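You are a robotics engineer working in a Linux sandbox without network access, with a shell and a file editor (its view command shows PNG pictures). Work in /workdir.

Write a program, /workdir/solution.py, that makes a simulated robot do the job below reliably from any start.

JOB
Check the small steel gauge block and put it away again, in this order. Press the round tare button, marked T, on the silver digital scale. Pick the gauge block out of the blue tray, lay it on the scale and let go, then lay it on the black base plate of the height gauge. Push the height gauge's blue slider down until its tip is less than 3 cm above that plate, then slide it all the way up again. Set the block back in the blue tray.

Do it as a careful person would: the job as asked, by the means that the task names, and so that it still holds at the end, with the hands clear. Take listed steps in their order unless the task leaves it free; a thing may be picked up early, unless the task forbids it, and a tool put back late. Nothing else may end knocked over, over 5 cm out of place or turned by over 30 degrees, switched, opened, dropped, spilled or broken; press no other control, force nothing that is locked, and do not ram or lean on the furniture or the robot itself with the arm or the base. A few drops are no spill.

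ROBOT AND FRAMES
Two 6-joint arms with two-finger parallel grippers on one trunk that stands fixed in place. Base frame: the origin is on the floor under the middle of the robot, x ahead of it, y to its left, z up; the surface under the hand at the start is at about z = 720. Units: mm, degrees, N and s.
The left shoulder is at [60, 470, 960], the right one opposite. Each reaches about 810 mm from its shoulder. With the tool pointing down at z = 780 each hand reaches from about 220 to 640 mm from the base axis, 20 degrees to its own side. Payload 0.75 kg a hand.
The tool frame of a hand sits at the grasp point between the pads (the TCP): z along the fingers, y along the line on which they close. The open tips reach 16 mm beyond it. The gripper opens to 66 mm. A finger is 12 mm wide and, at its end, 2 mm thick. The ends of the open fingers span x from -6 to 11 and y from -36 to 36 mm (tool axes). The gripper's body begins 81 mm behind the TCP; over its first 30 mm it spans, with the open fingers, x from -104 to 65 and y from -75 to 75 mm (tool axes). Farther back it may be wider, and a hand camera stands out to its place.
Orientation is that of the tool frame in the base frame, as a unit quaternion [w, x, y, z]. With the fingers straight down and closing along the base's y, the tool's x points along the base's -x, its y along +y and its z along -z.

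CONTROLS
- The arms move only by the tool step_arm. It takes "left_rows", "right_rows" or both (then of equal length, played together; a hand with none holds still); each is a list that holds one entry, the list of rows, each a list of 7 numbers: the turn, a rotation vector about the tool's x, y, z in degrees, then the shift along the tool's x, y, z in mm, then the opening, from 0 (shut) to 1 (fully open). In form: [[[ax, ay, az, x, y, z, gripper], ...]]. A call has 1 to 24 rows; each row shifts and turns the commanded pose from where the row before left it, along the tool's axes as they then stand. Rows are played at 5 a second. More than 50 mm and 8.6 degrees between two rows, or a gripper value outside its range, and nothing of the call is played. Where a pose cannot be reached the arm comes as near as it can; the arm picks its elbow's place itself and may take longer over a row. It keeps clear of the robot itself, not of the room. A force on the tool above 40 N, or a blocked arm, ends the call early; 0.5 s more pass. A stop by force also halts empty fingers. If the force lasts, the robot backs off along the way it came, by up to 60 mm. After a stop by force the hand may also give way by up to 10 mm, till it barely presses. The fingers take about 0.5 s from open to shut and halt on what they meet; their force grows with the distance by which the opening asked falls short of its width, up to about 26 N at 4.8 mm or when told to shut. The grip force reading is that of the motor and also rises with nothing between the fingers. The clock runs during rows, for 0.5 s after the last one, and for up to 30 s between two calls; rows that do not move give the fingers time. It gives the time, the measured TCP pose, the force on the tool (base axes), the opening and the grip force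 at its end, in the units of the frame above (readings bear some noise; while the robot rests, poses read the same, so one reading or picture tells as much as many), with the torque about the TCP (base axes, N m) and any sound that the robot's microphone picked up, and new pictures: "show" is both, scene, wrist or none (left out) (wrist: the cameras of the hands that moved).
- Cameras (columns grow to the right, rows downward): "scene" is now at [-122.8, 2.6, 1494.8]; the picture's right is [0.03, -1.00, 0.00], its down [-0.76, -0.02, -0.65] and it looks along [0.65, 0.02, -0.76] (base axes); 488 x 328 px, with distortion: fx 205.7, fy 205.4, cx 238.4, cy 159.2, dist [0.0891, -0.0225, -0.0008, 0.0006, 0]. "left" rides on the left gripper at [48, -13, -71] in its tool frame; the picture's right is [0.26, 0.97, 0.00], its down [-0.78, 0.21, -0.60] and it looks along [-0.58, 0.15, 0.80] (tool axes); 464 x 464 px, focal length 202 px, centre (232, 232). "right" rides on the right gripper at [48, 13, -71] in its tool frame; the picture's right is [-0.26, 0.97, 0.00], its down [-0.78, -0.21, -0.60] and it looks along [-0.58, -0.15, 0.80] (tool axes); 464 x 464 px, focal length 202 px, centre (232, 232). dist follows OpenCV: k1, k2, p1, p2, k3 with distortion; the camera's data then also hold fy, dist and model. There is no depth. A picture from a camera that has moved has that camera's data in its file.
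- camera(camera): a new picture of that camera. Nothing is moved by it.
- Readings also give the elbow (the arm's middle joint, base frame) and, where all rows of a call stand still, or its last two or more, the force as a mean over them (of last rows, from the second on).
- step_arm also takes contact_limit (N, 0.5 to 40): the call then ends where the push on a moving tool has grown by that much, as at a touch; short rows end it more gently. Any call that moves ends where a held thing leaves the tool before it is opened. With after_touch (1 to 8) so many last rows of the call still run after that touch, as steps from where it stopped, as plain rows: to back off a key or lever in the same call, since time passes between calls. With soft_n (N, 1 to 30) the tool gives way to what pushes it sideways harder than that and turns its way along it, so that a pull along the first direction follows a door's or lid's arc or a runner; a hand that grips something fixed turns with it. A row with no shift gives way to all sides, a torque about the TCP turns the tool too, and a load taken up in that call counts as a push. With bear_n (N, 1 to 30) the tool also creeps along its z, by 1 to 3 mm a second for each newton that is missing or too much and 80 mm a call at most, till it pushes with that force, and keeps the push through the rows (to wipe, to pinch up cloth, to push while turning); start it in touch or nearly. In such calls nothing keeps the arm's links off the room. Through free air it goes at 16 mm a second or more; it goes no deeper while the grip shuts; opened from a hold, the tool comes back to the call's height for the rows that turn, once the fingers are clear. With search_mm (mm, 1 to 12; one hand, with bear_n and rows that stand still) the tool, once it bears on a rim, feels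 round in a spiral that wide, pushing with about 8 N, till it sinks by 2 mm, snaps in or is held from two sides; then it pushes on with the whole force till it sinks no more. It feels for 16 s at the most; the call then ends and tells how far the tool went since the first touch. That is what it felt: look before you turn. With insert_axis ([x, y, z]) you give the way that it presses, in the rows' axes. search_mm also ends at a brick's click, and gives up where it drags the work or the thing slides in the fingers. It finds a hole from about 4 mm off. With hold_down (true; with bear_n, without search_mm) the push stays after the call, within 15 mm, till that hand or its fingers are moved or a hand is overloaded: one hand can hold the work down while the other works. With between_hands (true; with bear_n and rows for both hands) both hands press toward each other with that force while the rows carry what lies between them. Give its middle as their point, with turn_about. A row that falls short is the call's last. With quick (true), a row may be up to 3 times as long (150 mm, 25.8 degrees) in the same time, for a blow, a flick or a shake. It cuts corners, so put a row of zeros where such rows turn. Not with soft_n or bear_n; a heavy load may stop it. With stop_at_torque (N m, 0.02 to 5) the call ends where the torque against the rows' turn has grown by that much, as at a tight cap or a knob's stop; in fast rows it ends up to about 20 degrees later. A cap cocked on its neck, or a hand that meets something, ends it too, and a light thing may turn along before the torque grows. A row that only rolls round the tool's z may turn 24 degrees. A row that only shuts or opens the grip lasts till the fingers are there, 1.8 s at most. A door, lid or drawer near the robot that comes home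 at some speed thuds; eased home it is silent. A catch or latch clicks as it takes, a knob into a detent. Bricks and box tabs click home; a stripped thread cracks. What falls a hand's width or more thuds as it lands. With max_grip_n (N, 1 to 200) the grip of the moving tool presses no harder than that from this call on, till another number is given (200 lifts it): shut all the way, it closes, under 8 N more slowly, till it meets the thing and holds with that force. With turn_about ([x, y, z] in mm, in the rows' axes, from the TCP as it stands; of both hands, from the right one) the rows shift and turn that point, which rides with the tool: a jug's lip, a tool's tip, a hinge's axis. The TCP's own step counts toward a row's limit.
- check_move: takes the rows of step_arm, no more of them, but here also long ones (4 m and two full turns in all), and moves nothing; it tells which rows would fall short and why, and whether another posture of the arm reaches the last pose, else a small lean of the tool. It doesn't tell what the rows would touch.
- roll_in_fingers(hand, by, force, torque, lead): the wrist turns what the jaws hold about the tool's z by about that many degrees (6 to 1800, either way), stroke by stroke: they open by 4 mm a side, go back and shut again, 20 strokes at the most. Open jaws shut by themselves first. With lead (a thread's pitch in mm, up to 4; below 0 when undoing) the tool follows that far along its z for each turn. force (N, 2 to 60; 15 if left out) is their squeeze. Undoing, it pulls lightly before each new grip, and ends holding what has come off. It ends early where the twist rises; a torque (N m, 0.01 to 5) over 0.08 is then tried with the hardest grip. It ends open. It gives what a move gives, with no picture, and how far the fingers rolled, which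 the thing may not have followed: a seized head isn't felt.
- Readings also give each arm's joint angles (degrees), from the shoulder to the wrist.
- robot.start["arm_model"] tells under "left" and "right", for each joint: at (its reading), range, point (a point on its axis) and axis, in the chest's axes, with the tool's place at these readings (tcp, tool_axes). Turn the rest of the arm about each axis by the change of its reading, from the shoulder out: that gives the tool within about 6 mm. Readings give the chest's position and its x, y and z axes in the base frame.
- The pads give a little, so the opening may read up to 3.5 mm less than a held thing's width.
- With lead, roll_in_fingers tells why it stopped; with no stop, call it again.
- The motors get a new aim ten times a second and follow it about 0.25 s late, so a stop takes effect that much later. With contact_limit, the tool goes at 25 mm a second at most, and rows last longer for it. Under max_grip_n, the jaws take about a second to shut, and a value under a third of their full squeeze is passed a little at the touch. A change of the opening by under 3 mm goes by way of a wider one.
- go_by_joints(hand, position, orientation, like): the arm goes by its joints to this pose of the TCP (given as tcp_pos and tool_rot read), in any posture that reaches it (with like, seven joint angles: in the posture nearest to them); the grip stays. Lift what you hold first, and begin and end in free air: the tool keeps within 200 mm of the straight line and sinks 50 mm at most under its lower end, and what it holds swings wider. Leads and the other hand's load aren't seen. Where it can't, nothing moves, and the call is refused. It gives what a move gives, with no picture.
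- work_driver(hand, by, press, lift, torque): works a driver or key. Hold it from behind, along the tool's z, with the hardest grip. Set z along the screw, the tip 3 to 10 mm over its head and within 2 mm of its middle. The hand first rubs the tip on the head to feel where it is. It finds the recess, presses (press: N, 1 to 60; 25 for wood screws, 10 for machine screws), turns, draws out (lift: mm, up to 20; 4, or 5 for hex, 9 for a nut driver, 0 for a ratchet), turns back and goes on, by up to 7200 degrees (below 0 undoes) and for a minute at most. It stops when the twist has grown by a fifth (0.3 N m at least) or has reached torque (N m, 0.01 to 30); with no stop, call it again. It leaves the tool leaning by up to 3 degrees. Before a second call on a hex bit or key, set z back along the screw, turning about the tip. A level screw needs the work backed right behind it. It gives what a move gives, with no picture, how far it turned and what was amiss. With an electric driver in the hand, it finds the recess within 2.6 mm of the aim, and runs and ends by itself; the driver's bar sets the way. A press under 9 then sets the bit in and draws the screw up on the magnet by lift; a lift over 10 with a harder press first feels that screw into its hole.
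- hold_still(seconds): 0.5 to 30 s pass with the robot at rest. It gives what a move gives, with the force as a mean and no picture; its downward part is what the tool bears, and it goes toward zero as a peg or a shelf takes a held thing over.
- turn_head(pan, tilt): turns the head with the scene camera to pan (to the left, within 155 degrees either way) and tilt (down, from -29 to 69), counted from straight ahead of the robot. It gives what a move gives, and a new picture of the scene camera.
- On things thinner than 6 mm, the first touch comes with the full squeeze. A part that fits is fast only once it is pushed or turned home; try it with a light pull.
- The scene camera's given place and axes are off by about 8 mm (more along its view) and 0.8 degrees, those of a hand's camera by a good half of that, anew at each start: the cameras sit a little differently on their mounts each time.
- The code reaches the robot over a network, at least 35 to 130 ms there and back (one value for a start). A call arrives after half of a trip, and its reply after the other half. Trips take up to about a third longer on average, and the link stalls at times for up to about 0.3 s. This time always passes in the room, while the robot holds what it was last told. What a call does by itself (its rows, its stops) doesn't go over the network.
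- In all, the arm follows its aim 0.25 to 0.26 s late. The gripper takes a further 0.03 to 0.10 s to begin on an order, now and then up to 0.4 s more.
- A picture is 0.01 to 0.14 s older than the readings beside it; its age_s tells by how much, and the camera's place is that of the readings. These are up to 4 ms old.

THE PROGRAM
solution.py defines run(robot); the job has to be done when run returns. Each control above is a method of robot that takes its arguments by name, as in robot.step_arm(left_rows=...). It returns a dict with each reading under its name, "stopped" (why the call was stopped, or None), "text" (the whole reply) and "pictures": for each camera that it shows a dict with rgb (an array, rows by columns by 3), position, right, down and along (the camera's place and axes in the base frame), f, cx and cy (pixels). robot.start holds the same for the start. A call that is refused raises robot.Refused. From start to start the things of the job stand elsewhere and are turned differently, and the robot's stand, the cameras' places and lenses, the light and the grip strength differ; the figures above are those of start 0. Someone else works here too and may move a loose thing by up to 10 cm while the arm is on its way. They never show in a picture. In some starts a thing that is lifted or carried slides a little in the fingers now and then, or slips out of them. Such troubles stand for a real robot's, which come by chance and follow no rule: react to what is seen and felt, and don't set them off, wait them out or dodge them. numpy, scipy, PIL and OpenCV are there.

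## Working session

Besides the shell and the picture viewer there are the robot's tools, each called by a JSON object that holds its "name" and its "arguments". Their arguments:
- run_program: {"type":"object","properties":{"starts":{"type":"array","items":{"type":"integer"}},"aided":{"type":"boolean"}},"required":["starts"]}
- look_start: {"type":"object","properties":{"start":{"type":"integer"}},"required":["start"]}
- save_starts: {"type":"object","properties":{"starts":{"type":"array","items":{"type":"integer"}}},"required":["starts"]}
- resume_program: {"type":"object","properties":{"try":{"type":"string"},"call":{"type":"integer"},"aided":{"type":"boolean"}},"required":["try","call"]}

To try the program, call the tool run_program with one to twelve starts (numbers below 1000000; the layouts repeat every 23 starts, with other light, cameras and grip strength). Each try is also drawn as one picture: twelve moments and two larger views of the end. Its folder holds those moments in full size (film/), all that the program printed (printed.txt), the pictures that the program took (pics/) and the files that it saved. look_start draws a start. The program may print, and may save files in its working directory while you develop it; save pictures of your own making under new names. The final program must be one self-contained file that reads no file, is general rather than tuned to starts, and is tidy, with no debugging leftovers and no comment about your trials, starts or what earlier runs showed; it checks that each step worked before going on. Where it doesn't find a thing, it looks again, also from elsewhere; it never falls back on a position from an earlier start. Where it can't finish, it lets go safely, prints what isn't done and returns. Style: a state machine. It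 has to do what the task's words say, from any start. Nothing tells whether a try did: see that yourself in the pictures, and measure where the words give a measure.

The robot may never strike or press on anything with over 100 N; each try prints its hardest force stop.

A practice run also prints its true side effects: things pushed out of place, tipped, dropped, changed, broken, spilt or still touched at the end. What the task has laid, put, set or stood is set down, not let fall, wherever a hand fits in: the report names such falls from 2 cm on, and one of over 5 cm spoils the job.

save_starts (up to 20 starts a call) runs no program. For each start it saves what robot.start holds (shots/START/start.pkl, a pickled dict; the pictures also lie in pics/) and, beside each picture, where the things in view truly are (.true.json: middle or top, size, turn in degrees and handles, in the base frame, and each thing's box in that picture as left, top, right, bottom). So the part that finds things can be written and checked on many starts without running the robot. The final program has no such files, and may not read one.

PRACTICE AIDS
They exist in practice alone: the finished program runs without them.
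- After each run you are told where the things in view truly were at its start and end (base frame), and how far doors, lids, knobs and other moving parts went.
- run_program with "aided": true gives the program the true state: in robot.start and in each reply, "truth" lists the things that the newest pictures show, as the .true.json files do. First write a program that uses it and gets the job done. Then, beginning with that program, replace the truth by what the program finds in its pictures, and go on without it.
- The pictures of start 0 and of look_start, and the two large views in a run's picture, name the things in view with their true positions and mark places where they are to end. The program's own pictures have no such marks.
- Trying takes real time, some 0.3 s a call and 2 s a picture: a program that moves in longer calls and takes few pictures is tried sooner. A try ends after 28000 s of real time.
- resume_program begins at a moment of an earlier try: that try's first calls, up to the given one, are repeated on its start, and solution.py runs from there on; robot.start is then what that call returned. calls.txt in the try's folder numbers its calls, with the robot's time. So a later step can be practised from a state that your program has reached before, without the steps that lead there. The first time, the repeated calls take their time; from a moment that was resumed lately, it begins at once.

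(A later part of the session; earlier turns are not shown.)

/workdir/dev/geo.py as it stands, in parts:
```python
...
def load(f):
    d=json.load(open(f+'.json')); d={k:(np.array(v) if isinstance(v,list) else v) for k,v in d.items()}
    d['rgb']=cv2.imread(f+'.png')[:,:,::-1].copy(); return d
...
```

View /workdir/runs/006_start14/film.png

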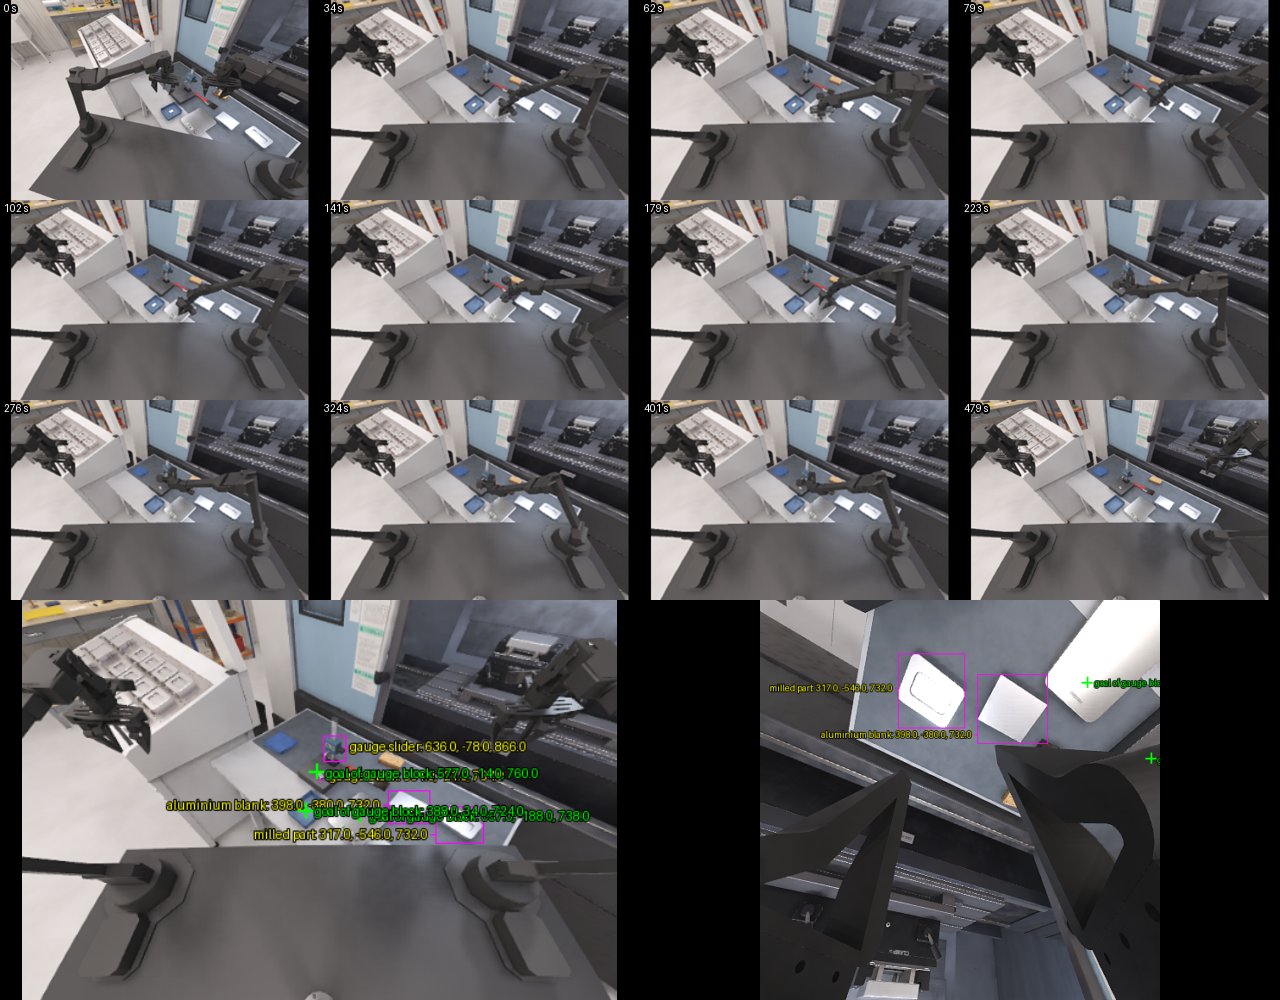

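```bash
cd /workdir; cat > /tmp/a.py <<'E'
import pickle,numpy as np
for run,s,rng in (('006_start14','right',list(range(164,183))+list(range(195,202))+list(range(246,256))+list(range(280,286))),('006_start10','left',range(123,146))):
    L=pickle.load(open(f'runs/{run}/log.pkl','rb'))
    print(run)
    for i in rng:
        n,k,r=L[i]
        rows=np.array(k[s+'_rows'][0])
        print(i,np.round(rows[:,:6].sum(0),1),r[s+'_tcp_pos'],r[s+'_contact_force'],r[s+'_moment'],r[s+'_grip_width'],r[s+'_finger_force'],r[s+'_joint angles'])
E
python /tmp/a.py
```

```text
006_start14
164 [ 0.1  0.1 -0.   2.5 -0.7  0.8] [612.4, -134.9, 907.2] [-4.0, -1.9, 2.3] [0.0, 0.05, -0.2] 49.9 0.1 [45.1, 46.7, 0.0, 71.9, -85.2, 50.8, 20.3]
165 [0. 0. 0. 0. 0. 0.] [612.6, -135.2, 907.0] [-6.1, -3.7, 3.1] [0.0, 0.01, -0.16] 30.0 0.0 [45.0, 46.7, 0.0, 71.9, -85.2, 50.8, 20.3]
166 [ 0.1 -0.1 -0.1  0.6 18.4  5.8] [613.6, -134.9, 896.6] [2.6, 4.9, 5.6] [-0.06, -0.04, -0.27] 30.2 0.8 [45.0, 48.0, 0.0, 72.0, -87.3, 50.8, 23.1]
167 [-0.6  0.  -0.4  1.1  9.   1.1] [612.0, -136.4, 888.0] [2.0, 0.9, 4.4] [-0.17, -0.16, -0.26] 30.3 0.7 [45.0, 48.6, 0.0, 72.5, -87.5, 50.7, 23.5]
168 [-0.2 -0.1  0.  -0.7 19.   6.3] [611.0, -136.6, 867.8] [0.5, 1.5, 6.0] [-0.15, -0.09, -0.41] 30.3 0.8 [45.0, 50.5, 0.0, 73.0, -89.4, 50.2, 26.5]
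169 [ 0.1  0.2  0.1 -1.1 18.2  7.1] [609.8, -137.5, 843.3] [-13.2, -13.3, 7.7] [0.0, 0.01, -0.19] 30.3 0.5 [45.0, 53.1, 0.0, 72.6, -90.6, 50.1, 28.6]
170 [ 0.6  0.   0.5 -2.2 -5.1 -0.8] [610.2, -135.5, 844.6] [-12.6, -15.6, 6.1] [0.14, 0.1, 0.37] 30.2 0.1 [45.2, 53.5, 0.0, 71.8, -90.2, 50.6, 28.6]
171 [ 0.2 -0.3 -0.  -0.2 14.5  6.8] [611.8, -134.2, 833.5] [-10.5, -8.6, 7.3] [-0.14, -0.1, -0.35] 30.3 0.6 [45.1, 55.2, 0.0, 71.4, -92.4, 50.5, 31.0]
172 [0. 0. 0. 0. 0. 0.] [611.2, -134.3, 829.9] [-14.2, -13.5, 5.9] [-0.23, -0.21, -0.25] 66.1 0.0 [45.1, 55.5, 0.0, 71.2, -92.1, 50.4, 31.0]
173 [0. 0. 0. 0. 0. 0.] [611.3, -134.2, 829.9] [-13.6, -12.2, 5.5] [-0.19, -0.17, -0.17] 66.1 0.1 [45.1, 55.5, 0.0, 71.2, -92.1, 50.4, 31.0]
174 [0. 0. 0. 0. 0. 0.] [611.7, -134.1, 829.8] [-11.4, -12.0, 6.0] [0.02, 0.02, 0.2] 30.0 0.1 [45.1, 55.6, 0.0, 71.1, -92.1, 50.4, 31.0]
175 [  0.8   0.1  -0.3  -0.4 -23.5 -10.2] [610.4, -135.7, 833.3] [16.0, 14.8, -9.8] [0.23, 0.25, 0.23] 30.0 0.0 [45.2, 54.9, 0.0, 71.5, -91.4, 50.7, 28.9]
176 [  0.9  -0.2   1.2  -1.8 -20.6  -8.1] [607.5, -136.3, 841.7] [20.5, 18.1, -17.4] [0.13, 0.07, -0.01] 31.1 2.8 [45.4, 53.6, 0.0, 72.3, -90.4, 51.1, 28.5]
177 [  1.1  -0.5   0.6  -3.1 -13.7  -2.6] [607.4, -136.0, 842.6] [13.8, 13.3, -21.0] [0.13, 0.11, 0.18] 31.3 2.6 [45.4, 53.5, 0.0, 72.3, -90.4, 51.1, 28.1]
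178 [  1.1  -0.6   0.8  -2.8 -12.9  -2.2] [607.8, -135.7, 844.8] [15.8, 14.7, -24.5] [0.24, 0.37, 0.36] 31.5 3.3 [45.5, 53.4, 0.0, 72.3, -91.0, 51.4, 28.6]
179 [  0.5  -0.5   0.7  -2.5 -10.8  -1.6] [608.2, -135.0, 845.6] [7.5, 10.4, -26.8] [-0.12, -0.03, -0.24] 31.5 3.4 [45.5, 53.4, 0.0, 72.3, -91.1, 51.3, 28.3]
180 [ 0.5 -0.5  1.1 -1.7 -9.9 -1.6] [609.2, -134.1, 846.8] [6.3, 8.0, -29.8] [-0.23, -0.21, -0.08] 31.5 3.6 [45.4, 53.4, 0.0, 71.9, -90.8, 51.1, 27.9]
181 [  0.6  -0.3   0.9  -0.5 -25.   -8.1] [609.1, -133.7, 849.1] [-3.0, -2.1, 0.6] [-0.18, -0.26, -0.23] 32.3 1.6 [45.5, 53.1, 0.0, 71.9, -90.6, 51.1, 27.8]
182 [0. 0. 0. 0. 0. 0.] [609.3, -133.5, 849.4] [-5.5, -6.7, 2.5] [0.02, -0.02, 0.14] 50.2 0.0 [45.4, 53.2, 0.0, 71.9, -90.7, 51.1, 27.8]
195 [ 0.1 -0.2 -0.2 -0.1 -2.5 10.7] [610.3, -136.9, 843.0] [-15.3, -13.3, 6.1] [-0.03, -0.13, -0.37] 49.7 0.0 [44.9, 53.2, 0.0, 73.0, -92.0, 50.0, 30.3]
196 [0. 0. 0. 0. 0. 0.] [610.9, -136.4, 843.4] [-12.8, -12.6, 5.0] [0.02, -0.04, 0.11] 30.0 0.1 [44.9, 53.2, 0.0, 72.9, -92.1, 49.8, 30.0]
197 [  0.    0.2   0.3   0.3 -15.9  -6.5] [609.3, -138.5, 840.7] [3.7, 2.2, -6.7] [0.14, 0.03, 0.32] 30.0 0.1 [44.9, 53.3, 0.0, 72.9, -90.7, 49.9, 28.4]
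198 [  0.8  -0.5   1.   -1.8 -18.8  -6.5] [609.9, -137.9, 847.8] [16.9, 15.0, -16.0] [-0.02, -0.15, 0.08] 30.9 1.7 [44.9, 52.4, 0.0, 72.9, -90.1, 49.9, 27.7]
199 [  0.8  -0.5   0.7  -1.2 -12.   -4.4] [609.1, -138.4, 856.2] [17.8, 17.2, -17.3] [-0.1, -0.18, -0.06] 31.4 2.3 [44.9, 51.2, 0.0, 73.8, -90.3, 49.8, 28.0]
200 [  0.5  -0.2   0.3  -1.9 -20.1  -6.7] [608.9, -137.8, 860.3] [-0.7, 1.3, -2.7] [0.0, 0.01, 0.0] 32.7 0.0 [44.9, 50.8, 0.0, 73.9, -90.2, 49.9, 27.3]
201 [0. 0. 0. 0. 0. 0.] [608.9, -137.7, 860.1] [0.1, 0.9, 1.0] [0.14, 0.18, 0.14] 49.6 0.0 [44.9, 50.8, 0.0, 73.9, -90.2, 49.8, 27.3]
246 [-0.2  0.1 -0.2  0.  -0.6 12.7] [611.1, -136.4, 857.8] [-15.0, -13.2, 5.9] [-0.07, -0.09, -0.36] 49.6 0.1 [44.9, 51.5, 0.0, 73.3, -91.1, 49.8, 28.7]
247 [0. 0. 0. 0. 0. 0.] [611.5, -136.1, 858.2] [-13.5, -12.6, 4.6] [-0.03, -0.02, 0.1] 29.5 0.1 [44.9, 51.6, 0.0, 73.1, -91.1, 49.9, 28.5]
248 [ -0.1   0.1  -0.1   0.3 -15.8  -6.8] [610.1, -137.8, 855.1] [11.3, 11.2, -9.6] [-0.12, -0.16, -0.15] 29.5 0.1 [44.9, 51.6, 0.0, 73.1, -89.6, 49.9, 26.3]
249 [  0.9  -0.4   1.1  -1.3 -19.   -7.1] [609.8, -138.3, 861.6] [17.7, 16.4, -17.3] [-0.14, -0.26, -0.17] 30.7 2.0 [44.9, 50.6, 0.0, 73.4, -88.8, 49.8, 25.6]
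250 [  1.1  -0.4   0.8  -2.  -13.   -4.6] [609.5, -138.4, 867.2] [19.0, 18.5, -17.3] [0.11, 0.11, 0.07] 31.2 3.1 [44.9, 49.9, 0.0, 74.0, -89.5, 49.7, 26.1]
251 [ 0.6 -0.1  0.5 -2.2 -7.9 -2.2] [609.2, -138.2, 867.9] [8.0, 5.6, -20.0] [0.05, -0.03, 0.4] 30.8 2.0 [44.9, 49.9, 0.0, 73.9, -89.4, 49.8, 25.7]
252 [ 0.6 -0.3  0.9 -2.  -7.4 -1.7] [609.2, -138.5, 868.9] [3.9, 2.3, -19.8] [0.18, 0.18, 0.39] 31.2 3.0 [44.9, 49.8, 0.0, 73.9, -89.4, 50.0, 26.3]
253 [ 0.5 -0.3  0.4 -2.4 -6.5 -1.4] [609.7, -138.0, 870.0] [0.4, -0.2, -21.5] [0.0, 0.07, 0.41] 31.3 3.4 [44.9, 49.8, 0.0, 73.6, -89.1, 50.0, 25.6]
254 [  0.5  -0.3   0.6  -1.7 -21.6  -7.7] [609.7, -137.5, 872.4] [-3.2, -1.9, 1.6] [0.04, 0.08, -0.05] 33.9 0.1 [45.0, 49.6, 0.0, 73.6, -88.9, 50.1, 24.7]
255 [0. 0. 0. 0. 0. 0.] [609.1, -137.6, 871.7] [-4.9, -3.0, 1.1] [-0.1, -0.12, -0.13] 50.1 0.1 [45.0, 49.6, 0.0, 73.6, -88.6, 50.1, 24.6]
280 [-0.2  0.5  0.1  1.2  0.6 12.7] [607.9, -134.1, 864.0] [-17.4, -16.4, 5.0] [-0.11, -0.12, -0.11] 50.1 0.1 [47.0, 56.3, 0.0, 61.3, -79.2, 60.9, 20.0]
281 [0. 0. 0. 0. 0. 0.] [608.5, -133.3, 863.0] [-15.6, -15.7, 4.5] [0.07, 0.03, 0.13] 30.4 0.1 [47.0, 56.5, 0.0, 61.0, -79.2, 60.9, 19.8]
282 [ -0.1  -0.1  -0.1   0.9 -21.2  -8.7] [607.3, -134.2, 865.5] [17.1, 18.2, -8.7] [0.13, -0.02, 0.34] 30.4 0.0 [46.9, 56.0, 0.0, 61.1, -78.1, 60.9, 17.4]
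283 [  0.7  -0.4   1.3  -0.  -19.2  -7.2] [605.5, -135.7, 868.9] [8.7, 7.5, -15.1] [0.14, -0.11, 0.44] 30.8 2.5 [46.9, 55.1, 0.0, 61.7, -77.1, 61.1, 16.7]
284 [  1.3  -0.6   1.3  -2.1 -16.5  -5. ] [605.6, -135.7, 870.2] [-2.5, -2.5, 2.3] [-0.03, 0.06, 0.02] 34.6 0.0 [46.9, 55.0, 0.0, 61.8, -77.4, 61.1, 17.1]
285 [0. 0. 0. 0. 0. 0.] [605.3, -135.9, 869.7] [-0.1, -1.5, 0.3] [-0.05, -0.06, 0.05] 50.3 0.0 [46.9, 55.0, 0.0, 61.8, -77.2, 61.1, 17.0]
006_start10
123 [-0.2 -0.1  0.2  0.6 -1.2 13.8] [405.4, 518.2, 907.7] [16.1, -7.0, -7.1] [0.19, 0.18, 0.3] 49.8 0.2 [19.2, 34.8, 0.0, 102.8, -54.8, 102.7, 54.5]
124 [0. 0. 0. 0. 0. 0.] [405.2, 518.4, 907.8] [14.1, -6.7, -8.2] [0.25, 0.14, 0.12] 29.9 0.0 [19.2, 34.7, 0.0, 102.8, -54.8, 102.7, 54.5]
125 [ -0.2   0.    0.1   0.9 -18.7   3.8] [405.5, 518.3, 902.0] [5.7, -1.8, 6.4] [0.26, 0.16, 0.21] 29.9 0.4 [19.2, 35.1, 0.0, 103.0, -54.6, 101.7, 56.6]
126 [ -0.7   0.3   1.6   1.5 -13.    2.8] [403.9, 518.6, 886.3] [-0.7, 0.5, 5.8] [0.01, 0.05, -0.05] 29.9 0.8 [19.3, 37.6, 0.0, 103.1, -54.5, 100.9, 56.8]
127 [  0.1   0.4  -0.2  -0.3 -17.3   2.9] [401.2, 518.8, 869.2] [-11.0, 4.4, 7.5] [0.36, 0.14, 0.11] 29.9 0.6 [19.4, 40.3, 0.0, 102.9, -54.0, 100.2, 58.7]
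128 [ 0.6 -0.3 -0.3 -2.5 -0.7 -1.8] [403.6, 517.4, 867.9] [-13.2, 4.6, 6.5] [0.37, 0.09, 0.13] 30.1 0.5 [19.3, 40.3, 0.0, 102.3, -53.6, 99.8, 58.7]
129 [ -0.3  -0.3   0.   -0.9 -18.4   4.3] [403.5, 517.8, 850.1] [-11.8, 4.1, 8.1] [0.27, 0.15, 0.21] 29.9 0.6 [19.4, 43.0, 0.0, 101.9, -53.7, 98.4, 60.6]
130 [ -0.1   0.1   0.   -0.9 -20.5   4.3] [405.3, 517.5, 829.0] [-13.6, 4.2, 9.7] [0.35, 0.18, 0.12] 29.9 0.6 [19.4, 46.5, 0.0, 100.5, -53.6, 97.2, 62.2]
131 [0. 0. 0. 0. 0. 0.] [405.5, 517.5, 829.0] [-3.1, 0.5, 0.6] [-0.19, -0.04, -0.13] 66.1 0.1 [19.4, 46.5, 0.0, 100.4, -53.6, 97.2, 62.1]
132 [0. 0. 0. 0. 0. 0.] [405.5, 517.5, 829.1] [-2.2, 1.4, 1.3] [-0.17, -0.12, -0.09] 66.1 0.1 [19.4, 46.5, 0.0, 100.4, -53.6, 97.2, 62.1]
133 [0. 0. 0. 0. 0. 0.] [405.6, 517.4, 829.1] [-2.5, 1.6, 1.1] [-0.16, -0.08, -0.12] 29.9 0.0 [19.4, 46.5, 0.0, 100.4, -53.6, 97.2, 62.1]
134 [-0.3  0.2  0.1  1.5 23.6 -6. ] [404.7, 517.2, 840.2] [13.4, -4.0, -11.6] [-0.39, -0.2, -0.15] 29.9 0.0 [19.4, 45.1, 0.0, 100.7, -53.6, 98.6, 60.2]
135 [ 0.4 -0.1 -1.1  0.6 12.8 -3.6] [404.1, 517.0, 849.3] [16.7, -1.6, -16.8] [-0.28, -0.2, -0.24] 30.9 2.7 [19.5, 43.3, 0.0, 101.5, -53.6, 98.7, 60.3]
136 [-0.1 -0.  -0.1 -0.  21.9 -5.6] [403.5, 516.2, 870.6] [15.9, -2.3, -17.8] [-0.37, -0.21, -0.13] 30.9 3.0 [19.5, 40.3, 0.0, 102.0, -53.6, 100.5, 58.1]
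137 [ 0.  -0.5 -0.3 -0.8 19.3 -4.4] [404.2, 515.8, 890.4] [14.4, -2.7, -16.4] [-0.41, -0.2, -0.17] 30.9 2.9 [19.5, 37.4, 0.0, 102.3, -53.8, 102.0, 56.2]
138 [-0.1 -0.6 -0.2 -0.3 18.1 -3.6] [404.1, 515.7, 907.9] [12.7, -3.9, -17.1] [-0.45, -0.16, -0.12] 30.9 2.3 [19.6, 34.8, 0.0, 102.7, -54.5, 103.1, 54.5]
139 [-0.2 -0.3 -0.  -0.8  4.  -0.5] [404.5, 515.8, 911.9] [10.8, -4.4, -15.9] [-0.48, -0.12, -0.12] 31.0 2.7 [19.7, 34.3, 0.0, 102.8, -54.9, 103.3, 54.1]
140 [-0.  -0.   0.  -0.4  4.  -0.4] [404.7, 515.8, 916.5] [12.2, -4.6, -16.2] [-0.43, -0.13, -0.12] 31.0 3.0 [19.7, 33.7, 0.0, 102.8, -55.0, 103.7, 53.6]
141 [ 0.   0.2  0.2 -0.2  4.  -0.4] [404.7, 515.9, 917.9] [17.0, -7.0, -20.9] [0.3, 0.11, 0.45] 31.5 5.8 [19.7, 33.5, 0.0, 102.9, -55.1, 103.7, 53.0]
142 [ 0.1  0.2 -0.4 -0.1  4.  -0.5] [404.7, 515.9, 918.2] [10.5, -4.1, -24.2] [-0.27, -0.17, -0.03] 32.1 6.6 [19.7, 33.4, 0.0, 103.0, -55.1, 103.7, 52.9]
143 [ 0.   0.  -0.  -0.2 -6.2  1.3] [404.7, 515.8, 918.3] [3.5, -3.1, -16.6] [0.51, 0.0, 0.04] 32.2 7.9 [19.7, 33.4, 0.0, 103.0, -55.1, 103.7, 53.1]
144 [0. 0. 0. 0. 0. 0.] [404.7, 515.6, 917.2] [-3.5, 1.0, 0.8] [-0.22, -0.07, -0.07] 49.9 0.1 [19.7, 33.4, 0.0, 102.9, -55.0, 103.5, 53.3]
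145 [ -0.   -0.    0.    0.3  -0.3 -60. ] [421.2, 460.6, 946.5] [-14.7, 8.8, 2.7] [-0.23, -0.21, -0.38] 49.9 0.1 [25.7, 34.4, 0.0, 93.4, -53.1, 111.5, 50.7]
```

```bash
cd /workdir; cp solution.py /tmp/sol_debug.py; head -5 runs/006_start14/calls.txt | cut -c1-200; sed -n '178,183p' runs/006_start14/calls.txt | cut -c1-200
cat > solution.py <<'E'
import numpy as np, cv2
def run(robot):
    def rep(tag,r):
        sl=[t for t in r.get('truth',[]) if 'slider' in t['name']]
        print(tag,r['right_tcp_pos'],r['right_contact_force'],r['right_moment'],r['right_grip_width'],r['right_finger_force'],r['stopped'],[ (t.get('centre'),t.get('handles') or t.get('handle')) for t in sl][:1])
    g=30/66
    r=robot.step_arm(right_rows=[[[0,0,0,0,0,0,g]]*2],show='both'); rep('still',r)
    print([t for t in r['truth'] if 'slider' in t['name']])
    for k,p in r['pictures'].items(): cv2.imwrite(f'a_{k}.png',p['rgb'][:,:,::-1])
    for i in range(5):
        r=robot.step_arm(right_rows=[[[0,0,0,0,1.0,-2.8,g],[0,0,0,0,0,0,g]]],show='wrist'); rep(f'back{i}',r)
        cv2.imwrite(f'b{i}.png',r['pictures']['right']['rgb'][:,:,::-1])
E
```

```text
1 4.7 s step_arm
2 5.4 s step_arm
3 9.3 s step_arm
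4 10.0 s step_arm
5 12.1 s turn_head
178 305.9 s step_arm
179 307.1 s step_arm
180 308.2 s step_arm
181 309.3 s step_arm
182 310.8 s step_arm
183 312.6 s step_arm
```

{"name": "resume_program", "arguments": {"try": "006_start14", "call": 180, "aided": true}}

```text
start 14: the program ran to its end; ended at 314 s after 6 calls; force stops 3, the hardest at 42 N; side effects: none; picture: runs/007_start14/film.png
truly, at the start (base frame, mm): digital scale tare button middle [245.0, -156.0, 739.0], slid to -0.0 (shut 0.0, open 2.0); gauge block middle [387.0, 34.0, 728.0], turned -135.0 degrees; digital scale pan top [358.0, -191.0, 738.0], turned -135.0 degrees; height gauge plate top [577.0, -14.0, 760.0], turned -135.0 degrees; gauge slider middle [636.0, -78.0, 908.0], slid to 1.5 (shut 0.0, open 90.0); parts tray top [387.0, 34.0, 724.0], turned -45.0 degrees; digital scale middle [345.0, -178.0, 729.0], turned -135.0 degrees; parts tray middle [387.0, 34.0, 737.0], turned -45.0 degrees; aluminium blank middle [398.0, -380.0, 732.0], turned -132.0 degrees; chip brush middle [575.0, -238.0, 728.0], turned -129.0 degrees
truly, at the end (base frame, mm): digital scale tare button middle [246.0, -149.0, 739.0], slid to -0.0 (shut 0.0, open 2.0); gauge block middle [553.0, -21.0, 764.0], turned 109.0 degrees; digital scale pan top [357.0, -188.0, 738.0], turned -137.0 degrees; height gauge plate top [577.0, -14.0, 760.0], turned -135.0 degrees; gauge slider middle [636.0, -78.0, 843.0], slid to 66.7 (shut 0.0, open 90.0); parts tray top [388.0, 34.0, 724.0], turned -45.0 degrees; height gauge middle [596.0, -33.0, 858.0], turned -135.0 degrees; chip brush middle [575.0, -238.0, 728.0], turned -129.0 degrees; parts tray middle [388.0, 34.0, 737.0], turned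 -45.0 degrees; digital scale middle [344.0, -175.0, 729.0], turned -137.0 degrees; sanding block middle [668.0, -371.0, 735.0], turned -127.0 degrees; aluminium blank middle [398.0, -380.0, 732.0], turned -132.0 degrees; wiping cloth middle [838.0, 194.0, 730.0], turned -132.0 degrees
truly, parts that move: digital scale tare button slides from 0 (shut) to 2 (open) mm: -0 at the start, -0 to 2.1 on the way, -0 at the end; gauge slider slides from 0 (shut) to 90 (open) mm: 1.5 at the start, 1.5 to 78.6 on the way, 66.7 at the end
still [610.1, -133.3, 847.2] [10.7, 12.3, -30.5] [-0.25, -0.17, -0.11] 31.6 3.6 None [([636.0, -78.0, 841.0], [[604.0, -112.0, 841.0]])]
[{'name': 'gauge slider', 'centre': [636.0, -78.0, 841.0], 'handles': [[604.0, -112.0, 841.0]], 'moves': 'slides', 'axis': [0.0, 0.0, -1.0], 'now': 67.9, 'shut_open': [0.0, 90.0]}]
back0 [609.9, -132.8, 849.9] [1.1, 1.3, 0.2] [-0.21, -0.27, -0.18] 32.4 1.5 stopped in row 2 (right hand): the force on the tool passed its limit at 40 N (the readings are from after the stop); the commanded pose is now the measured one [([636.0, -78.0, 843.0], [[604.0, -112.0, 842.0]])]
back1 [608.4, -132.8, 848.6] [7.0, 6.5, -0.6] [0.23, 0.26, 0.3] 29.7 0.1 None [([636.0, -78.0, 843.0], [[604.0, -112.0, 842.0]])]
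back2 [606.0, -132.4, 846.3] [10.2, 8.4, -2.0] [0.18, 0.23, 0.22] 29.7 0.1 None [([636.0, -78.0, 843.0], [[604.0, -112.0, 842.0]])]
back3 [602.1, -132.5, 842.7] [10.5, 10.6, -4.5] [0.19, 0.26, 0.25] 29.7 0.1 None [([636.0, -78.0, 843.0], [[604.0, -112.0, 842.0]])]
back4 [599.3, -132.0, 841.0] [10.1, 10.4, -5.0] [0.17, 0.25, 0.32] 29.7 0.0 None [([636.0, -78.0, 843.0], [[604.0, -112.0, 842.0]])]
```

```bash
cd /workdir; ls runs/007_start14; python - <<'E'
import cv2,numpy as np
d='runs/007_start14/'
ims=[cv2.resize(cv2.imread(d+n)[::-1,::-1][130:400,110:380],None,fx=3,fy=3,interpolation=cv2.INTER_CUBIC) for n in('a_right.png','b0.png')]
ims=[(255*(i/255.)**0.6).astype(np.uint8) for i in ims]
cv2.imwrite('v/m.jpg',np.hstack(ims))
E
```

```text
a_right.png
a_scene.png
b0.png
b1.png
b2.png
b3.png
b4.png
calls.txt
film
film.png
pics
printed.txt
solution.py
```

View /workdir/v/m.jpg

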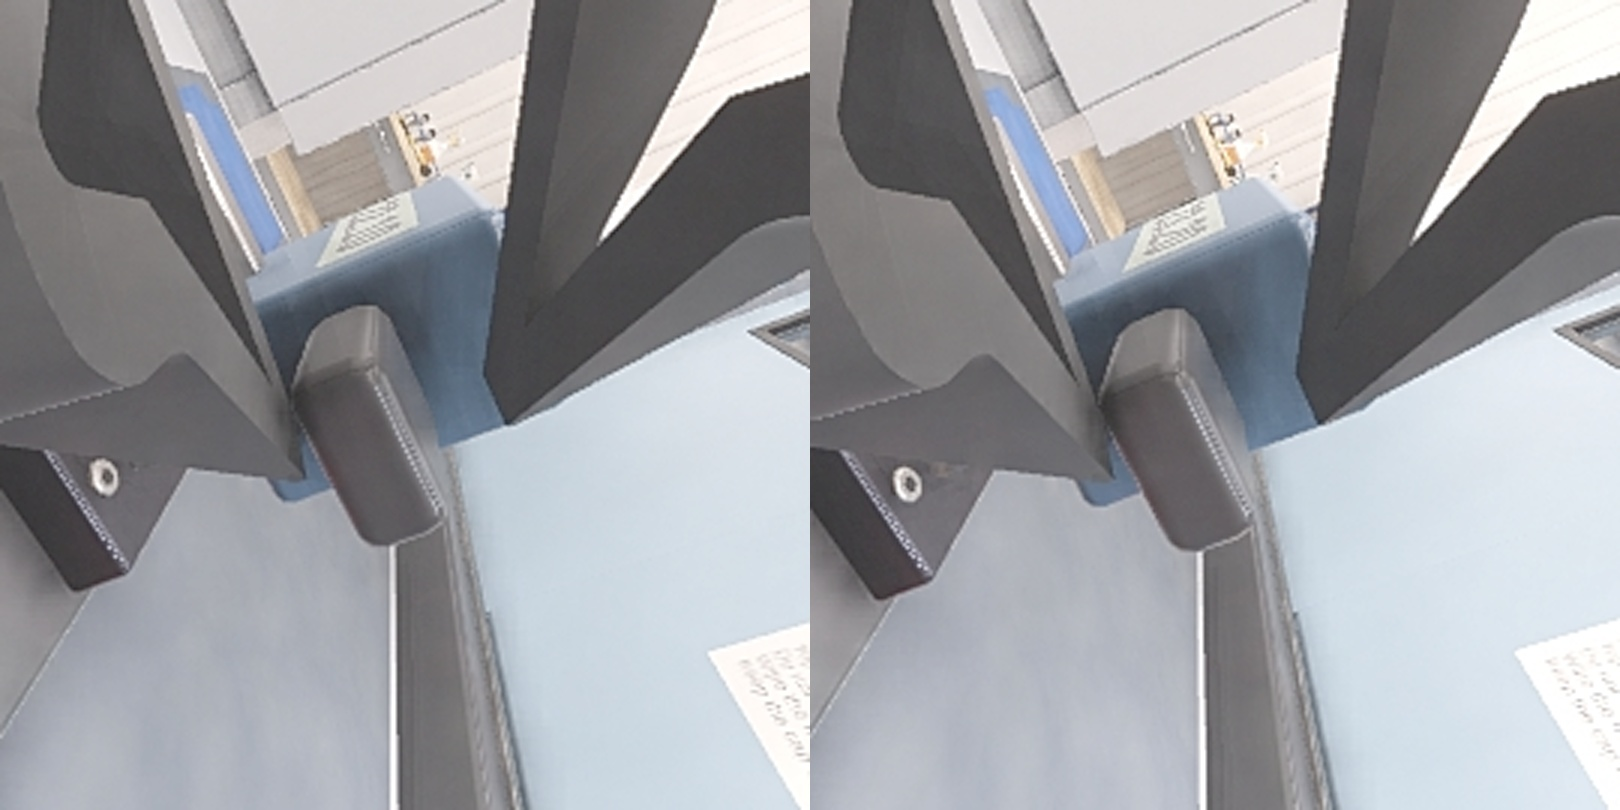

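```bash
cd /workdir; cat > solution.py <<'E'
import numpy as np, cv2
from scipy.spatial.transform import Rotation as Ro
def run(robot):
    st={'r':robot.start}
    def go(tag,d,n,g,**k):
        r=st['r']; w,x,y,z=r['right_tool_rot']; R=Ro.from_quat([x,y,z,w]).as_matrix()
        v=R.T@np.array(d,float)/n
        r=robot.step_arm(right_rows=[[[0,0,0,*v,g/66]]*n+[[0,0,0,0,0,0,g/66]]],show='wrist',**k); st['r']=r
        sl=[t['now'] for t in r.get('truth',[]) if 'slider' in t['name']]
        print(tag,r['right_tcp_pos'],r['right_contact_force'],r['right_grip_width'],r['right_finger_force'],(r['stopped'] or '')[:20],sl,r['right_joint angles'])
        return r
    go('shut',(0,0,0),3,30)
    for i in range(9):
        if go('up',(0,0,10),2,30)['stopped']: break
    go('open',(0,0,0),3,50)
    go('back',(-30,5,5),3,50)
    for i in range(5): go('free up',(0,0,10),2,50)
E
```

```text
(no output)
```

{"name": "resume_program", "arguments": {"try": "006_start14", "call": 173, "aided": true}}

```text
start 14: the program ran to its end; ended at 318 s after 17 calls; force stops 2, the hardest at 42 N; side effects: none; picture: runs/008_start14/film.png
truly, at the start (base frame, mm): digital scale tare button middle [245.0, -156.0, 739.0], slid to -0.0 (shut 0.0, open 2.0); gauge block middle [387.0, 34.0, 728.0], turned -135.0 degrees; digital scale pan top [358.0, -191.0, 738.0], turned -135.0 degrees; height gauge plate top [577.0, -14.0, 760.0], turned -135.0 degrees; gauge slider middle [636.0, -78.0, 908.0], slid to 1.5 (shut 0.0, open 90.0); parts tray top [387.0, 34.0, 724.0], turned -45.0 degrees; digital scale middle [345.0, -178.0, 729.0], turned -135.0 degrees; parts tray middle [387.0, 34.0, 737.0], turned -45.0 degrees; aluminium blank middle [398.0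, -380.0, 732.0], turned -132.0 degrees; chip brush middle [575.0, -238.0, 728.0], turned -129.0 degrees
truly, at the end (base frame, mm): digital scale tare button middle [246.0, -149.0, 739.0], slid to -0.0 (shut 0.0, open 2.0); gauge block middle [553.0, -21.0, 764.0], turned 109.0 degrees; digital scale pan top [357.0, -188.0, 738.0], turned -137.0 degrees; height gauge plate top [577.0, -14.0, 760.0], turned -135.0 degrees; gauge slider middle [636.0, -78.0, 879.0], slid to 30.1 (shut 0.0, open 90.0); parts tray top [388.0, 34.0, 724.0], turned -45.0 degrees; height gauge middle [596.0, -33.0, 858.0], turned -135.0 degrees; chip brush middle [575.0, -238.0, 728.0], turned -129.0 degrees; digital scale middle [344.0, -175.0, 729.0], turned -137.0 degrees; parts tray middle [388.0, 34.0, 737.0], turned -45.0 degrees; aluminium blank middle [398.0, -380.0, 732.0], turned -132.0 degrees
truly, parts that move: digital scale tare button slides from 0 (shut) to 2 (open) mm: -0 at the start, -0 to 2.1 on the way, -0 at the end; gauge slider slides from 0 (shut) to 90 (open) mm: 1.5 at the start, 1.5 to 79.9 on the way, 30.1 at the end
shut [611.7, -135.2, 828.4] [-11.7, -12.0, 7.0] 30.0 0.0  [78.8] [45.2, 55.9, 0.0, 70.6, -91.5, 51.0, 29.8]
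up [611.1, -135.6, 827.6] [1.0, -0.5, -1.7] 30.3 0.5  [79.4] [45.2, 55.9, 0.0, 70.6, -91.0, 51.0, 28.6]
up [610.0, -136.8, 827.2] [14.9, 15.0, -10.4] 29.9 0.1  [79.9] [45.2, 55.7, 0.0, 70.7, -90.2, 51.0, 27.7]
up [609.8, -136.5, 835.1] [16.5, 14.8, -10.9] 29.9 0.3  [79.9] [45.2, 54.7, 0.0, 71.0, -89.4, 51.0, 26.4]
up [607.3, -138.1, 836.4] [14.9, 13.5, -15.1] 30.8 1.5  [79.6] [45.3, 54.0, 0.0, 71.6, -88.4, 51.0, 25.3]
up [607.0, -138.2, 841.1] [18.2, 17.8, -17.6] 31.2 2.3  [74.8] [45.3, 53.3, 0.0, 71.7, -87.5, 51.0, 24.0]
up [606.8, -138.0, 849.7] [16.6, 17.3, -17.6] 31.4 3.0  [66.1] [45.3, 52.3, 0.0, 71.8, -86.4, 51.1, 22.5]
up [606.6, -137.9, 861.5] [18.3, 18.7, -16.7] 31.3 2.6  [53.9] [45.3, 50.8, 0.0, 72.3, -85.8, 51.1, 21.4]
up [606.2, -138.1, 871.3] [20.5, 17.4, -17.0] 31.4 2.6  [43.8] [45.3, 49.6, 0.0, 72.6, -85.1, 51.1, 20.4]
up [605.3, -138.5, 879.9] [11.3, 8.6, -15.3] 31.3 2.3  [35.1] [45.3, 48.5, 0.0, 72.8, -84.1, 51.1, 18.7]
open [606.6, -138.2, 890.6] [14.4, 13.1, -10.8] 51.1 2.4  [34.5] [45.3, 47.5, 0.0, 72.9, -84.5, 51.4, 19.2]
back [578.2, -132.9, 904.3] [15.1, 15.2, -7.7] 50.3 0.1  [30.1] [48.1, 43.3, 0.0, 78.9, -85.7, 53.5, 22.5]
free up [577.8, -133.4, 911.9] [9.0, 7.6, -8.4] 50.3 0.0  [30.1] [48.1, 42.4, 0.0, 78.9, -84.8, 53.6, 21.3]
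free up [577.3, -133.7, 920.7] [4.2, 4.3, -7.8] 50.3 0.1  [30.1] [48.1, 41.3, 0.0, 78.9, -84.0, 53.7, 19.8]
free up [576.5, -134.4, 928.0] [0.0, -2.3, -7.6] 50.3 0.0  [30.1] [48.1, 40.4, 0.0, 78.8, -83.0, 53.8, 18.1]
free up [576.7, -134.3, 939.6] [0.2, 0.0, -7.2] 50.3 0.0  [30.1] [48.1, 39.4, 0.0, 78.5, -82.0, 54.0, 16.5]
free up [577.0, -134.2, 948.4] [-0.8, -3.2, -9.0] 50.3 0.1  [30.1] [48.1, 38.6, 0.0, 78.0, -81.0, 54.2, 14.7]
```

```bash
cd /workdir; cat > /tmp/exp.py <<'E'
import numpy as np, cv2
from scipy.spatial.transform import Rotation as Ro
def run(robot):
    st={'r':robot.start}
    def rot(r):
        w,x,y,z=r['right_tool_rot']; return Ro.from_quat([x,y,z,w]).as_matrix()
    R0=rot(robot.start); P0=np.array(robot.start['right_tcp_pos'])
    def go(tag,d,n,g,ori=0,hor=0,**k):
        r=st['r']; R=rot(r); d=np.array(d,float)
        if hor: d=d+(P0-r['right_tcp_pos'])*(1,1,0)
        v=R.T@d/n
        a=Ro.from_matrix(R.T@R0).as_rotvec(degrees=True)/n*ori
        r=robot.step_arm(right_rows=[[[*a,*v,g/66]]*n+[[0,0,0,0,0,0,g/66]]],show='wrist',**k); st['r']=r
        sl=[t['now'] for t in r.get('truth',[]) if 'slider' in t['name']]
        print(tag,r['right_tcp_pos'],r['right_contact_force'],r['right_grip_width'],r['right_finger_force'],(r['stopped'] or '')[:20],sl,r['right_joint angles'],np.round(Ro.from_matrix(R0.T@rot(r)).as_rotvec(degrees=True),1))
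        return r
    go('shut',(0,0,0),3,30)
    for i in range(11):
        if go('up',(0,0,10),2,30,ORI,HOR)['stopped']: break
E
sed 's/ORI,HOR/1,0/' /tmp/exp.py > solution.py
```

```text
(no output)
```

{"name": "resume_program", "arguments": {"try": "006_start14", "call": 173, "aided": true}}

```text
start 14: the program ran to its end; ended at 312 s after 12 calls; force stops 1, the hardest at 40 N; side effects: gauge slider is still touched; picture: runs/009_start14/film.png
truly, at the start (base frame, mm): digital scale tare button middle [245.0, -156.0, 739.0], slid to -0.0 (shut 0.0, open 2.0); gauge block middle [387.0, 34.0, 728.0], turned -135.0 degrees; digital scale pan top [358.0, -191.0, 738.0], turned -135.0 degrees; height gauge plate top [577.0, -14.0, 760.0], turned -135.0 degrees; gauge slider middle [636.0, -78.0, 908.0], slid to 1.5 (shut 0.0, open 90.0); parts tray top [387.0, 34.0, 724.0], turned -45.0 degrees; digital scale middle [345.0, -178.0, 729.0], turned -135.0 degrees; parts tray middle [387.0, 34.0, 737.0], turned -45.0 degrees; aluminium blank middle [398.0, -380.0, 732.0], turned -132.0 degrees; chip brush middle [575.0, -238.0, 728.0], turned -129.0 degrees
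truly, at the end (base frame, mm): gauge block middle [553.0, -21.0, 764.0], turned 109.0 degrees; digital scale pan top [357.0, -188.0, 738.0], turned -137.0 degrees; height gauge plate top [577.0, -14.0, 760.0], turned -135.0 degrees; gauge slider middle [636.0, -78.0, 879.0], slid to 30.4 (shut 0.0, open 90.0); parts tray top [388.0, 34.0, 724.0], turned -45.0 degrees; height gauge middle [596.0, -33.0, 858.0], turned -135.0 degrees; chip brush middle [575.0, -238.0, 728.0], turned -129.0 degrees; parts tray middle [388.0, 34.0, 737.0], turned -45.0 degrees; digital scale middle [344.0, -175.0, 729.0], turned -137.0 degrees; sanding block middle [668.0, -371.0, 735.0], turned -127.0 degrees; aluminium blank middle [398.0, -380.0, 732.0], turned -132.0 degrees; wiping cloth middle [838.0, 194.0, 730.0], turned -132.0 degrees
truly, parts that move: digital scale tare button slides from 0 (shut) to 2 (open) mm: -0 at the start, -0 to -0 on the way, -0 at the end; gauge slider slides from 0 (shut) to 90 (open) mm: 1.5 at the start, 1.5 to 80.1 on the way, 30.4 at the end
shut [611.7, -135.2, 828.4] [-11.8, -11.1, 6.3] 29.9 0.0  [78.8] [45.2, 55.9, 0.0, 70.6, -91.5, 51.0, 29.8] [ 0.1  0.1 -0. ]
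up [611.1, -135.5, 827.6] [4.3, 4.9, -2.5] 30.5 0.5  [79.4] [45.2, 55.9, 0.0, 70.6, -91.0, 51.0, 28.6] [-0.2  0.2 -1. ]
up [610.1, -136.4, 826.9] [14.1, 15.4, -10.3] 29.8 0.0  [80.1] [45.2, 55.7, 0.0, 71.2, -91.1, 50.8, 29.4] [-0.5  0.2 -0.5]
up [609.3, -137.0, 835.6] [16.1, 15.9, -11.8] 30.2 0.1  [80.1] [45.2, 54.4, 0.0, 72.0, -91.1, 50.8, 29.6] [-0.2  0.  -0. ]
up [607.7, -137.8, 836.4] [17.8, 16.5, -15.8] 31.0 1.7  [79.8] [45.2, 54.0, 0.0, 72.4, -90.5, 50.8, 29.0] [-0.6  0.2 -0.2]
up [607.1, -138.0, 839.8] [20.0, 17.5, -17.4] 31.2 2.3  [76.8] [45.2, 53.5, 0.0, 72.7, -90.5, 50.8, 28.7] [-0.5  0.1 -0.3]
up [607.4, -138.0, 848.9] [17.2, 16.3, -17.3] 31.2 2.8  [67.6] [45.2, 52.4, 0.0, 73.2, -90.4, 50.9, 28.3] [-0.2  0.1 -0.1]
up [606.9, -138.3, 861.3] [19.3, 17.8, -16.6] 31.2 2.9  [55.1] [45.3, 50.9, 0.0, 73.9, -90.4, 51.0, 28.0] [ 0.2 -0.2  0.2]
up [606.6, -138.3, 871.5] [19.7, 17.0, -16.7] 31.2 2.7  [44.5] [45.3, 49.6, 0.0, 74.1, -89.6, 51.1, 26.7] [ 0.3 -0.1  0.1]
up [605.4, -138.4, 880.5] [10.8, 10.0, -15.2] 31.2 2.2  [35.3] [45.4, 48.4, 0.0, 74.1, -87.6, 51.1, 23.9] [-0.4  0.3 -0.5]
up [605.1, -138.4, 884.0] [17.0, 16.4, -17.8] 31.7 2.3  [31.6] [45.4, 48.0, 0.0, 74.2, -87.3, 51.1, 23.4] [-0.4  0.3 -0.5]
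up [604.8, -138.4, 885.9] [-0.6, -1.0, -0.1] 31.5 0.8 stopped in row 3 (ri [30.4] [45.4, 47.7, 0.0, 74.2, -87.0, 51.2, 23.5] [-0.4  0.2 -0.1]
```

```bash
cd /workdir; sed 's/ORI,HOR/0,1/' /tmp/exp.py > solution.py
```

```text
(no output)
```

{"name": "resume_program", "arguments": {"try": "006_start14", "call": 173, "aided": true}}

```text
start 14: the program ran to its end; ended at 310 s after 11 calls; force stops 1, the hardest at 40 N; side effects: gauge slider is still touched; picture: runs/010_start14/film.png
truly, at the start (base frame, mm): digital scale tare button middle [245.0, -156.0, 739.0], slid to -0.0 (shut 0.0, open 2.0); gauge block middle [387.0, 34.0, 728.0], turned -135.0 degrees; digital scale pan top [358.0, -191.0, 738.0], turned -135.0 degrees; height gauge plate top [577.0, -14.0, 760.0], turned -135.0 degrees; gauge slider middle [636.0, -78.0, 908.0], slid to 1.5 (shut 0.0, open 90.0); parts tray top [387.0, 34.0, 724.0], turned -45.0 degrees; digital scale middle [345.0, -178.0, 729.0], turned -135.0 degrees; parts tray middle [387.0, 34.0, 737.0], turned -45.0 degrees; aluminium blank middle [398.0, -380.0, 732.0], turned -132.0 degrees; chip brush middle [575.0, -238.0, 728.0], turned -129.0 degrees
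truly, at the end (base frame, mm): gauge block middle [553.0, -21.0, 764.0], turned 109.0 degrees; digital scale pan top [357.0, -188.0, 738.0], turned -137.0 degrees; height gauge plate top [577.0, -14.0, 760.0], turned -135.0 degrees; gauge slider middle [636.0, -78.0, 836.0], slid to 72.9 (shut 0.0, open 90.0); parts tray top [388.0, 34.0, 724.0], turned -45.0 degrees; height gauge middle [596.0, -33.0, 858.0], turned -135.0 degrees; chip brush middle [575.0, -238.0, 728.0], turned -129.0 degrees; parts tray middle [388.0, 34.0, 737.0], turned -45.0 degrees; digital scale middle [344.0, -175.0, 729.0], turned -137.0 degrees; sanding block middle [668.0, -371.0, 735.0], turned -127.0 degrees; aluminium blank middle [398.0, -380.0, 732.0], turned -132.0 degrees; wiping cloth middle [838.0, 194.0, 730.0], turned -132.0 degrees
truly, parts that move: digital scale tare button slides from 0 (shut) to 2 (open) mm: -0 at the start, -0 to -0 on the way, -0 at the end; gauge slider slides from 0 (shut) to 90 (open) mm: 1.5 at the start, 1.5 to 80 on the way, 72.9 at the end
shut [611.7, -135.2, 828.4] [-11.8, -11.1, 6.3] 29.9 0.0  [78.8] [45.2, 55.9, 0.0, 70.6, -91.5, 51.0, 29.8] [ 0.1  0.1 -0. ]
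up [611.0, -135.6, 827.5] [0.6, -0.3, -1.6] 30.6 0.7  [79.4] [45.2, 55.9, 0.0, 70.6, -91.0, 51.0, 28.6] [-0.2  0.2 -1. ]
up [610.2, -136.6, 827.0] [9.0, 8.1, -8.9] 30.0 0.4  [79.9] [45.2, 55.8, 0.0, 70.7, -90.2, 51.0, 27.5] [-0.8  0.6 -1.6]
up [609.9, -136.7, 832.6] [4.9, 4.2, -9.0] 30.0 0.1  [80.0] [45.2, 55.0, 0.0, 70.7, -89.0, 51.0, 25.9] [-1.1  0.7 -1.8]
up [609.2, -136.8, 835.0] [7.3, 5.4, -12.7] 30.8 1.3  [79.9] [45.2, 54.6, 0.0, 70.6, -87.8, 51.1, 24.3] [-1.7  1.  -2.3]
up [608.4, -136.9, 835.3] [-0.2, -1.1, -14.9] 31.2 2.2  [79.7] [45.2, 54.5, 0.0, 70.3, -86.5, 51.1, 22.4] [-2.4  1.3 -2.8]
up [609.0, -136.4, 836.1] [-6.9, -4.7, -15.8] 31.7 3.9  [78.5] [45.2, 54.5, 0.0, 69.5, -84.6, 51.1, 19.9] [-3.4  1.7 -3.6]
up [609.1, -136.1, 836.5] [0.3, 1.9, -22.6] 31.6 3.3  [77.6] [45.2, 54.4, 0.0, 69.2, -83.8, 51.1, 18.4] [-3.8  1.7 -4.3]
up [609.0, -135.9, 837.2] [4.2, 5.6, -26.7] 31.7 3.7  [76.5] [45.2, 54.4, 0.0, 68.7, -82.6, 51.2, 16.7] [-4.3  1.9 -5. ]
up [609.8, -134.7, 839.2] [9.7, 12.1, -30.5] 32.3 4.2  [73.7] [45.2, 54.4, 0.0, 67.9, -81.3, 51.3, 14.6] [-4.8  2.1 -5.6]
up [610.1, -135.4, 841.7] [0.7, 0.8, 1.4] 33.5 1.7 stopped in row 3 (ri [72.9] [45.2, 54.1, 0.0, 67.9, -81.0, 51.4, 14.2] [-4.9  2.2 -5.5]
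```

```bash
cd /workdir; sed 's/ORI,HOR/1,0/; s/range(11)/range(9)/' /tmp/exp.py > solution.py
```

```text
(no output)
```

{"name": "resume_program", "arguments": {"try": "006_start14", "call": 165, "aided": true}}

```text
start 14: the program ran to its end; ended at 296 s after 7 calls; force stops 3, the hardest at 42 N; side effects: gauge slider is still touched; picture: runs/011_start14/film.png
truly, at the start (base frame, mm): digital scale tare button middle [245.0, -156.0, 739.0], slid to -0.0 (shut 0.0, open 2.0); gauge block middle [387.0, 34.0, 728.0], turned -135.0 degrees; digital scale pan top [358.0, -191.0, 738.0], turned -135.0 degrees; height gauge plate top [577.0, -14.0, 760.0], turned -135.0 degrees; gauge slider middle [636.0, -78.0, 908.0], slid to 1.5 (shut 0.0, open 90.0); parts tray top [387.0, 34.0, 724.0], turned -45.0 degrees; digital scale middle [345.0, -178.0, 729.0], turned -135.0 degrees; parts tray middle [387.0, 34.0, 737.0], turned -45.0 degrees; aluminium blank middle [398.0, -380.0, 732.0], turned -132.0 degrees; chip brush middle [575.0, -238.0, 728.0], turned -129.0 degrees
truly, at the end (base frame, mm): digital scale tare button middle [246.0, -149.0, 739.0], slid to -0.0 (shut 0.0, open 2.0); gauge block middle [553.0, -21.0, 764.0], turned 109.0 degrees; digital scale pan top [357.0, -188.0, 738.0], turned -137.0 degrees; height gauge plate top [577.0, -14.0, 760.0], turned -135.0 degrees; gauge slider middle [636.0, -78.0, 909.0], slid to -0.0 (shut 0.0, open 90.0); parts tray top [388.0, 34.0, 724.0], turned -45.0 degrees; height gauge middle [596.0, -33.0, 858.0], turned -135.0 degrees; chip brush middle [575.0, -238.0, 728.0], turned -129.0 degrees; parts tray middle [388.0, 34.0, 737.0], turned -45.0 degrees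; digital scale middle [344.0, -175.0, 729.0], turned -137.0 degrees; aluminium blank middle [398.0, -380.0, 732.0], turned -132.0 degrees; wiping cloth middle [838.0, 194.0, 730.0], turned -132.0 degrees
truly, parts that move: digital scale tare button slides from 0 (shut) to 2 (open) mm: -0 at the start, -0 to 2.1 on the way, -0 at the end; gauge slider slides from 0 (shut) to 90 (open) mm: 1.5 at the start, -0 to 1.7 on the way, -0 at the end
shut [612.3, -135.0, 906.3] [-7.8, -8.5, 2.6] 30.2 0.0  [1.7] [45.2, 47.1, 0.0, 71.3, -84.8, 51.5, 19.2] [0.  0.1 0. ]
up [611.6, -135.5, 905.0] [0.1, -1.2, -2.1] 30.2 0.0  [1.7] [45.2, 47.1, 0.0, 71.3, -84.2, 51.6, 17.9] [-0.5  0.2 -0.8]
up [611.4, -135.8, 904.8] [10.5, 12.4, -7.3] 30.2 0.0  [1.7] [45.2, 47.1, 0.0, 71.3, -83.8, 51.5, 17.6] [-0.7  0.2 -1. ]
up [611.8, -135.4, 910.8] [16.4, 16.3, -8.3] 30.7 1.1  [1.6] [45.2, 46.5, 0.0, 71.3, -84.0, 51.5, 18.1] [-0.3  0.1 -0.1]
up [611.1, -136.7, 912.0] [14.9, 15.4, -12.9] 30.7 1.3  [1.2] [45.1, 46.1, 0.0, 71.7, -83.7, 51.5, 17.9] [-0.5  0.1 -0.1]
up [610.8, -136.8, 913.0] [23.5, 22.7, -16.3] 31.2 3.2  [-0.0] [45.1, 45.9, 0.0, 71.7, -83.3, 51.5, 17.4] [-0.7  0.2 -0.3]
up [610.2, -137.1, 914.3] [-3.0, -4.9, 0.0] 32.2 1.5 stopped in row 3 (ri [-0.0] [45.2, 45.7, 0.0, 71.7, -83.0, 51.6, 17.0] [-0.8  0.2 -0.3]
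```

```bash
cd /workdir; sed 's/ORI,HOR/1,1/; s/range(11)/range(12)/; s/go(.up.,(0,0,10)/go("up",(1.5,1.5,7)/' /tmp/exp.py > solution.py
```

```text
(no output)
```

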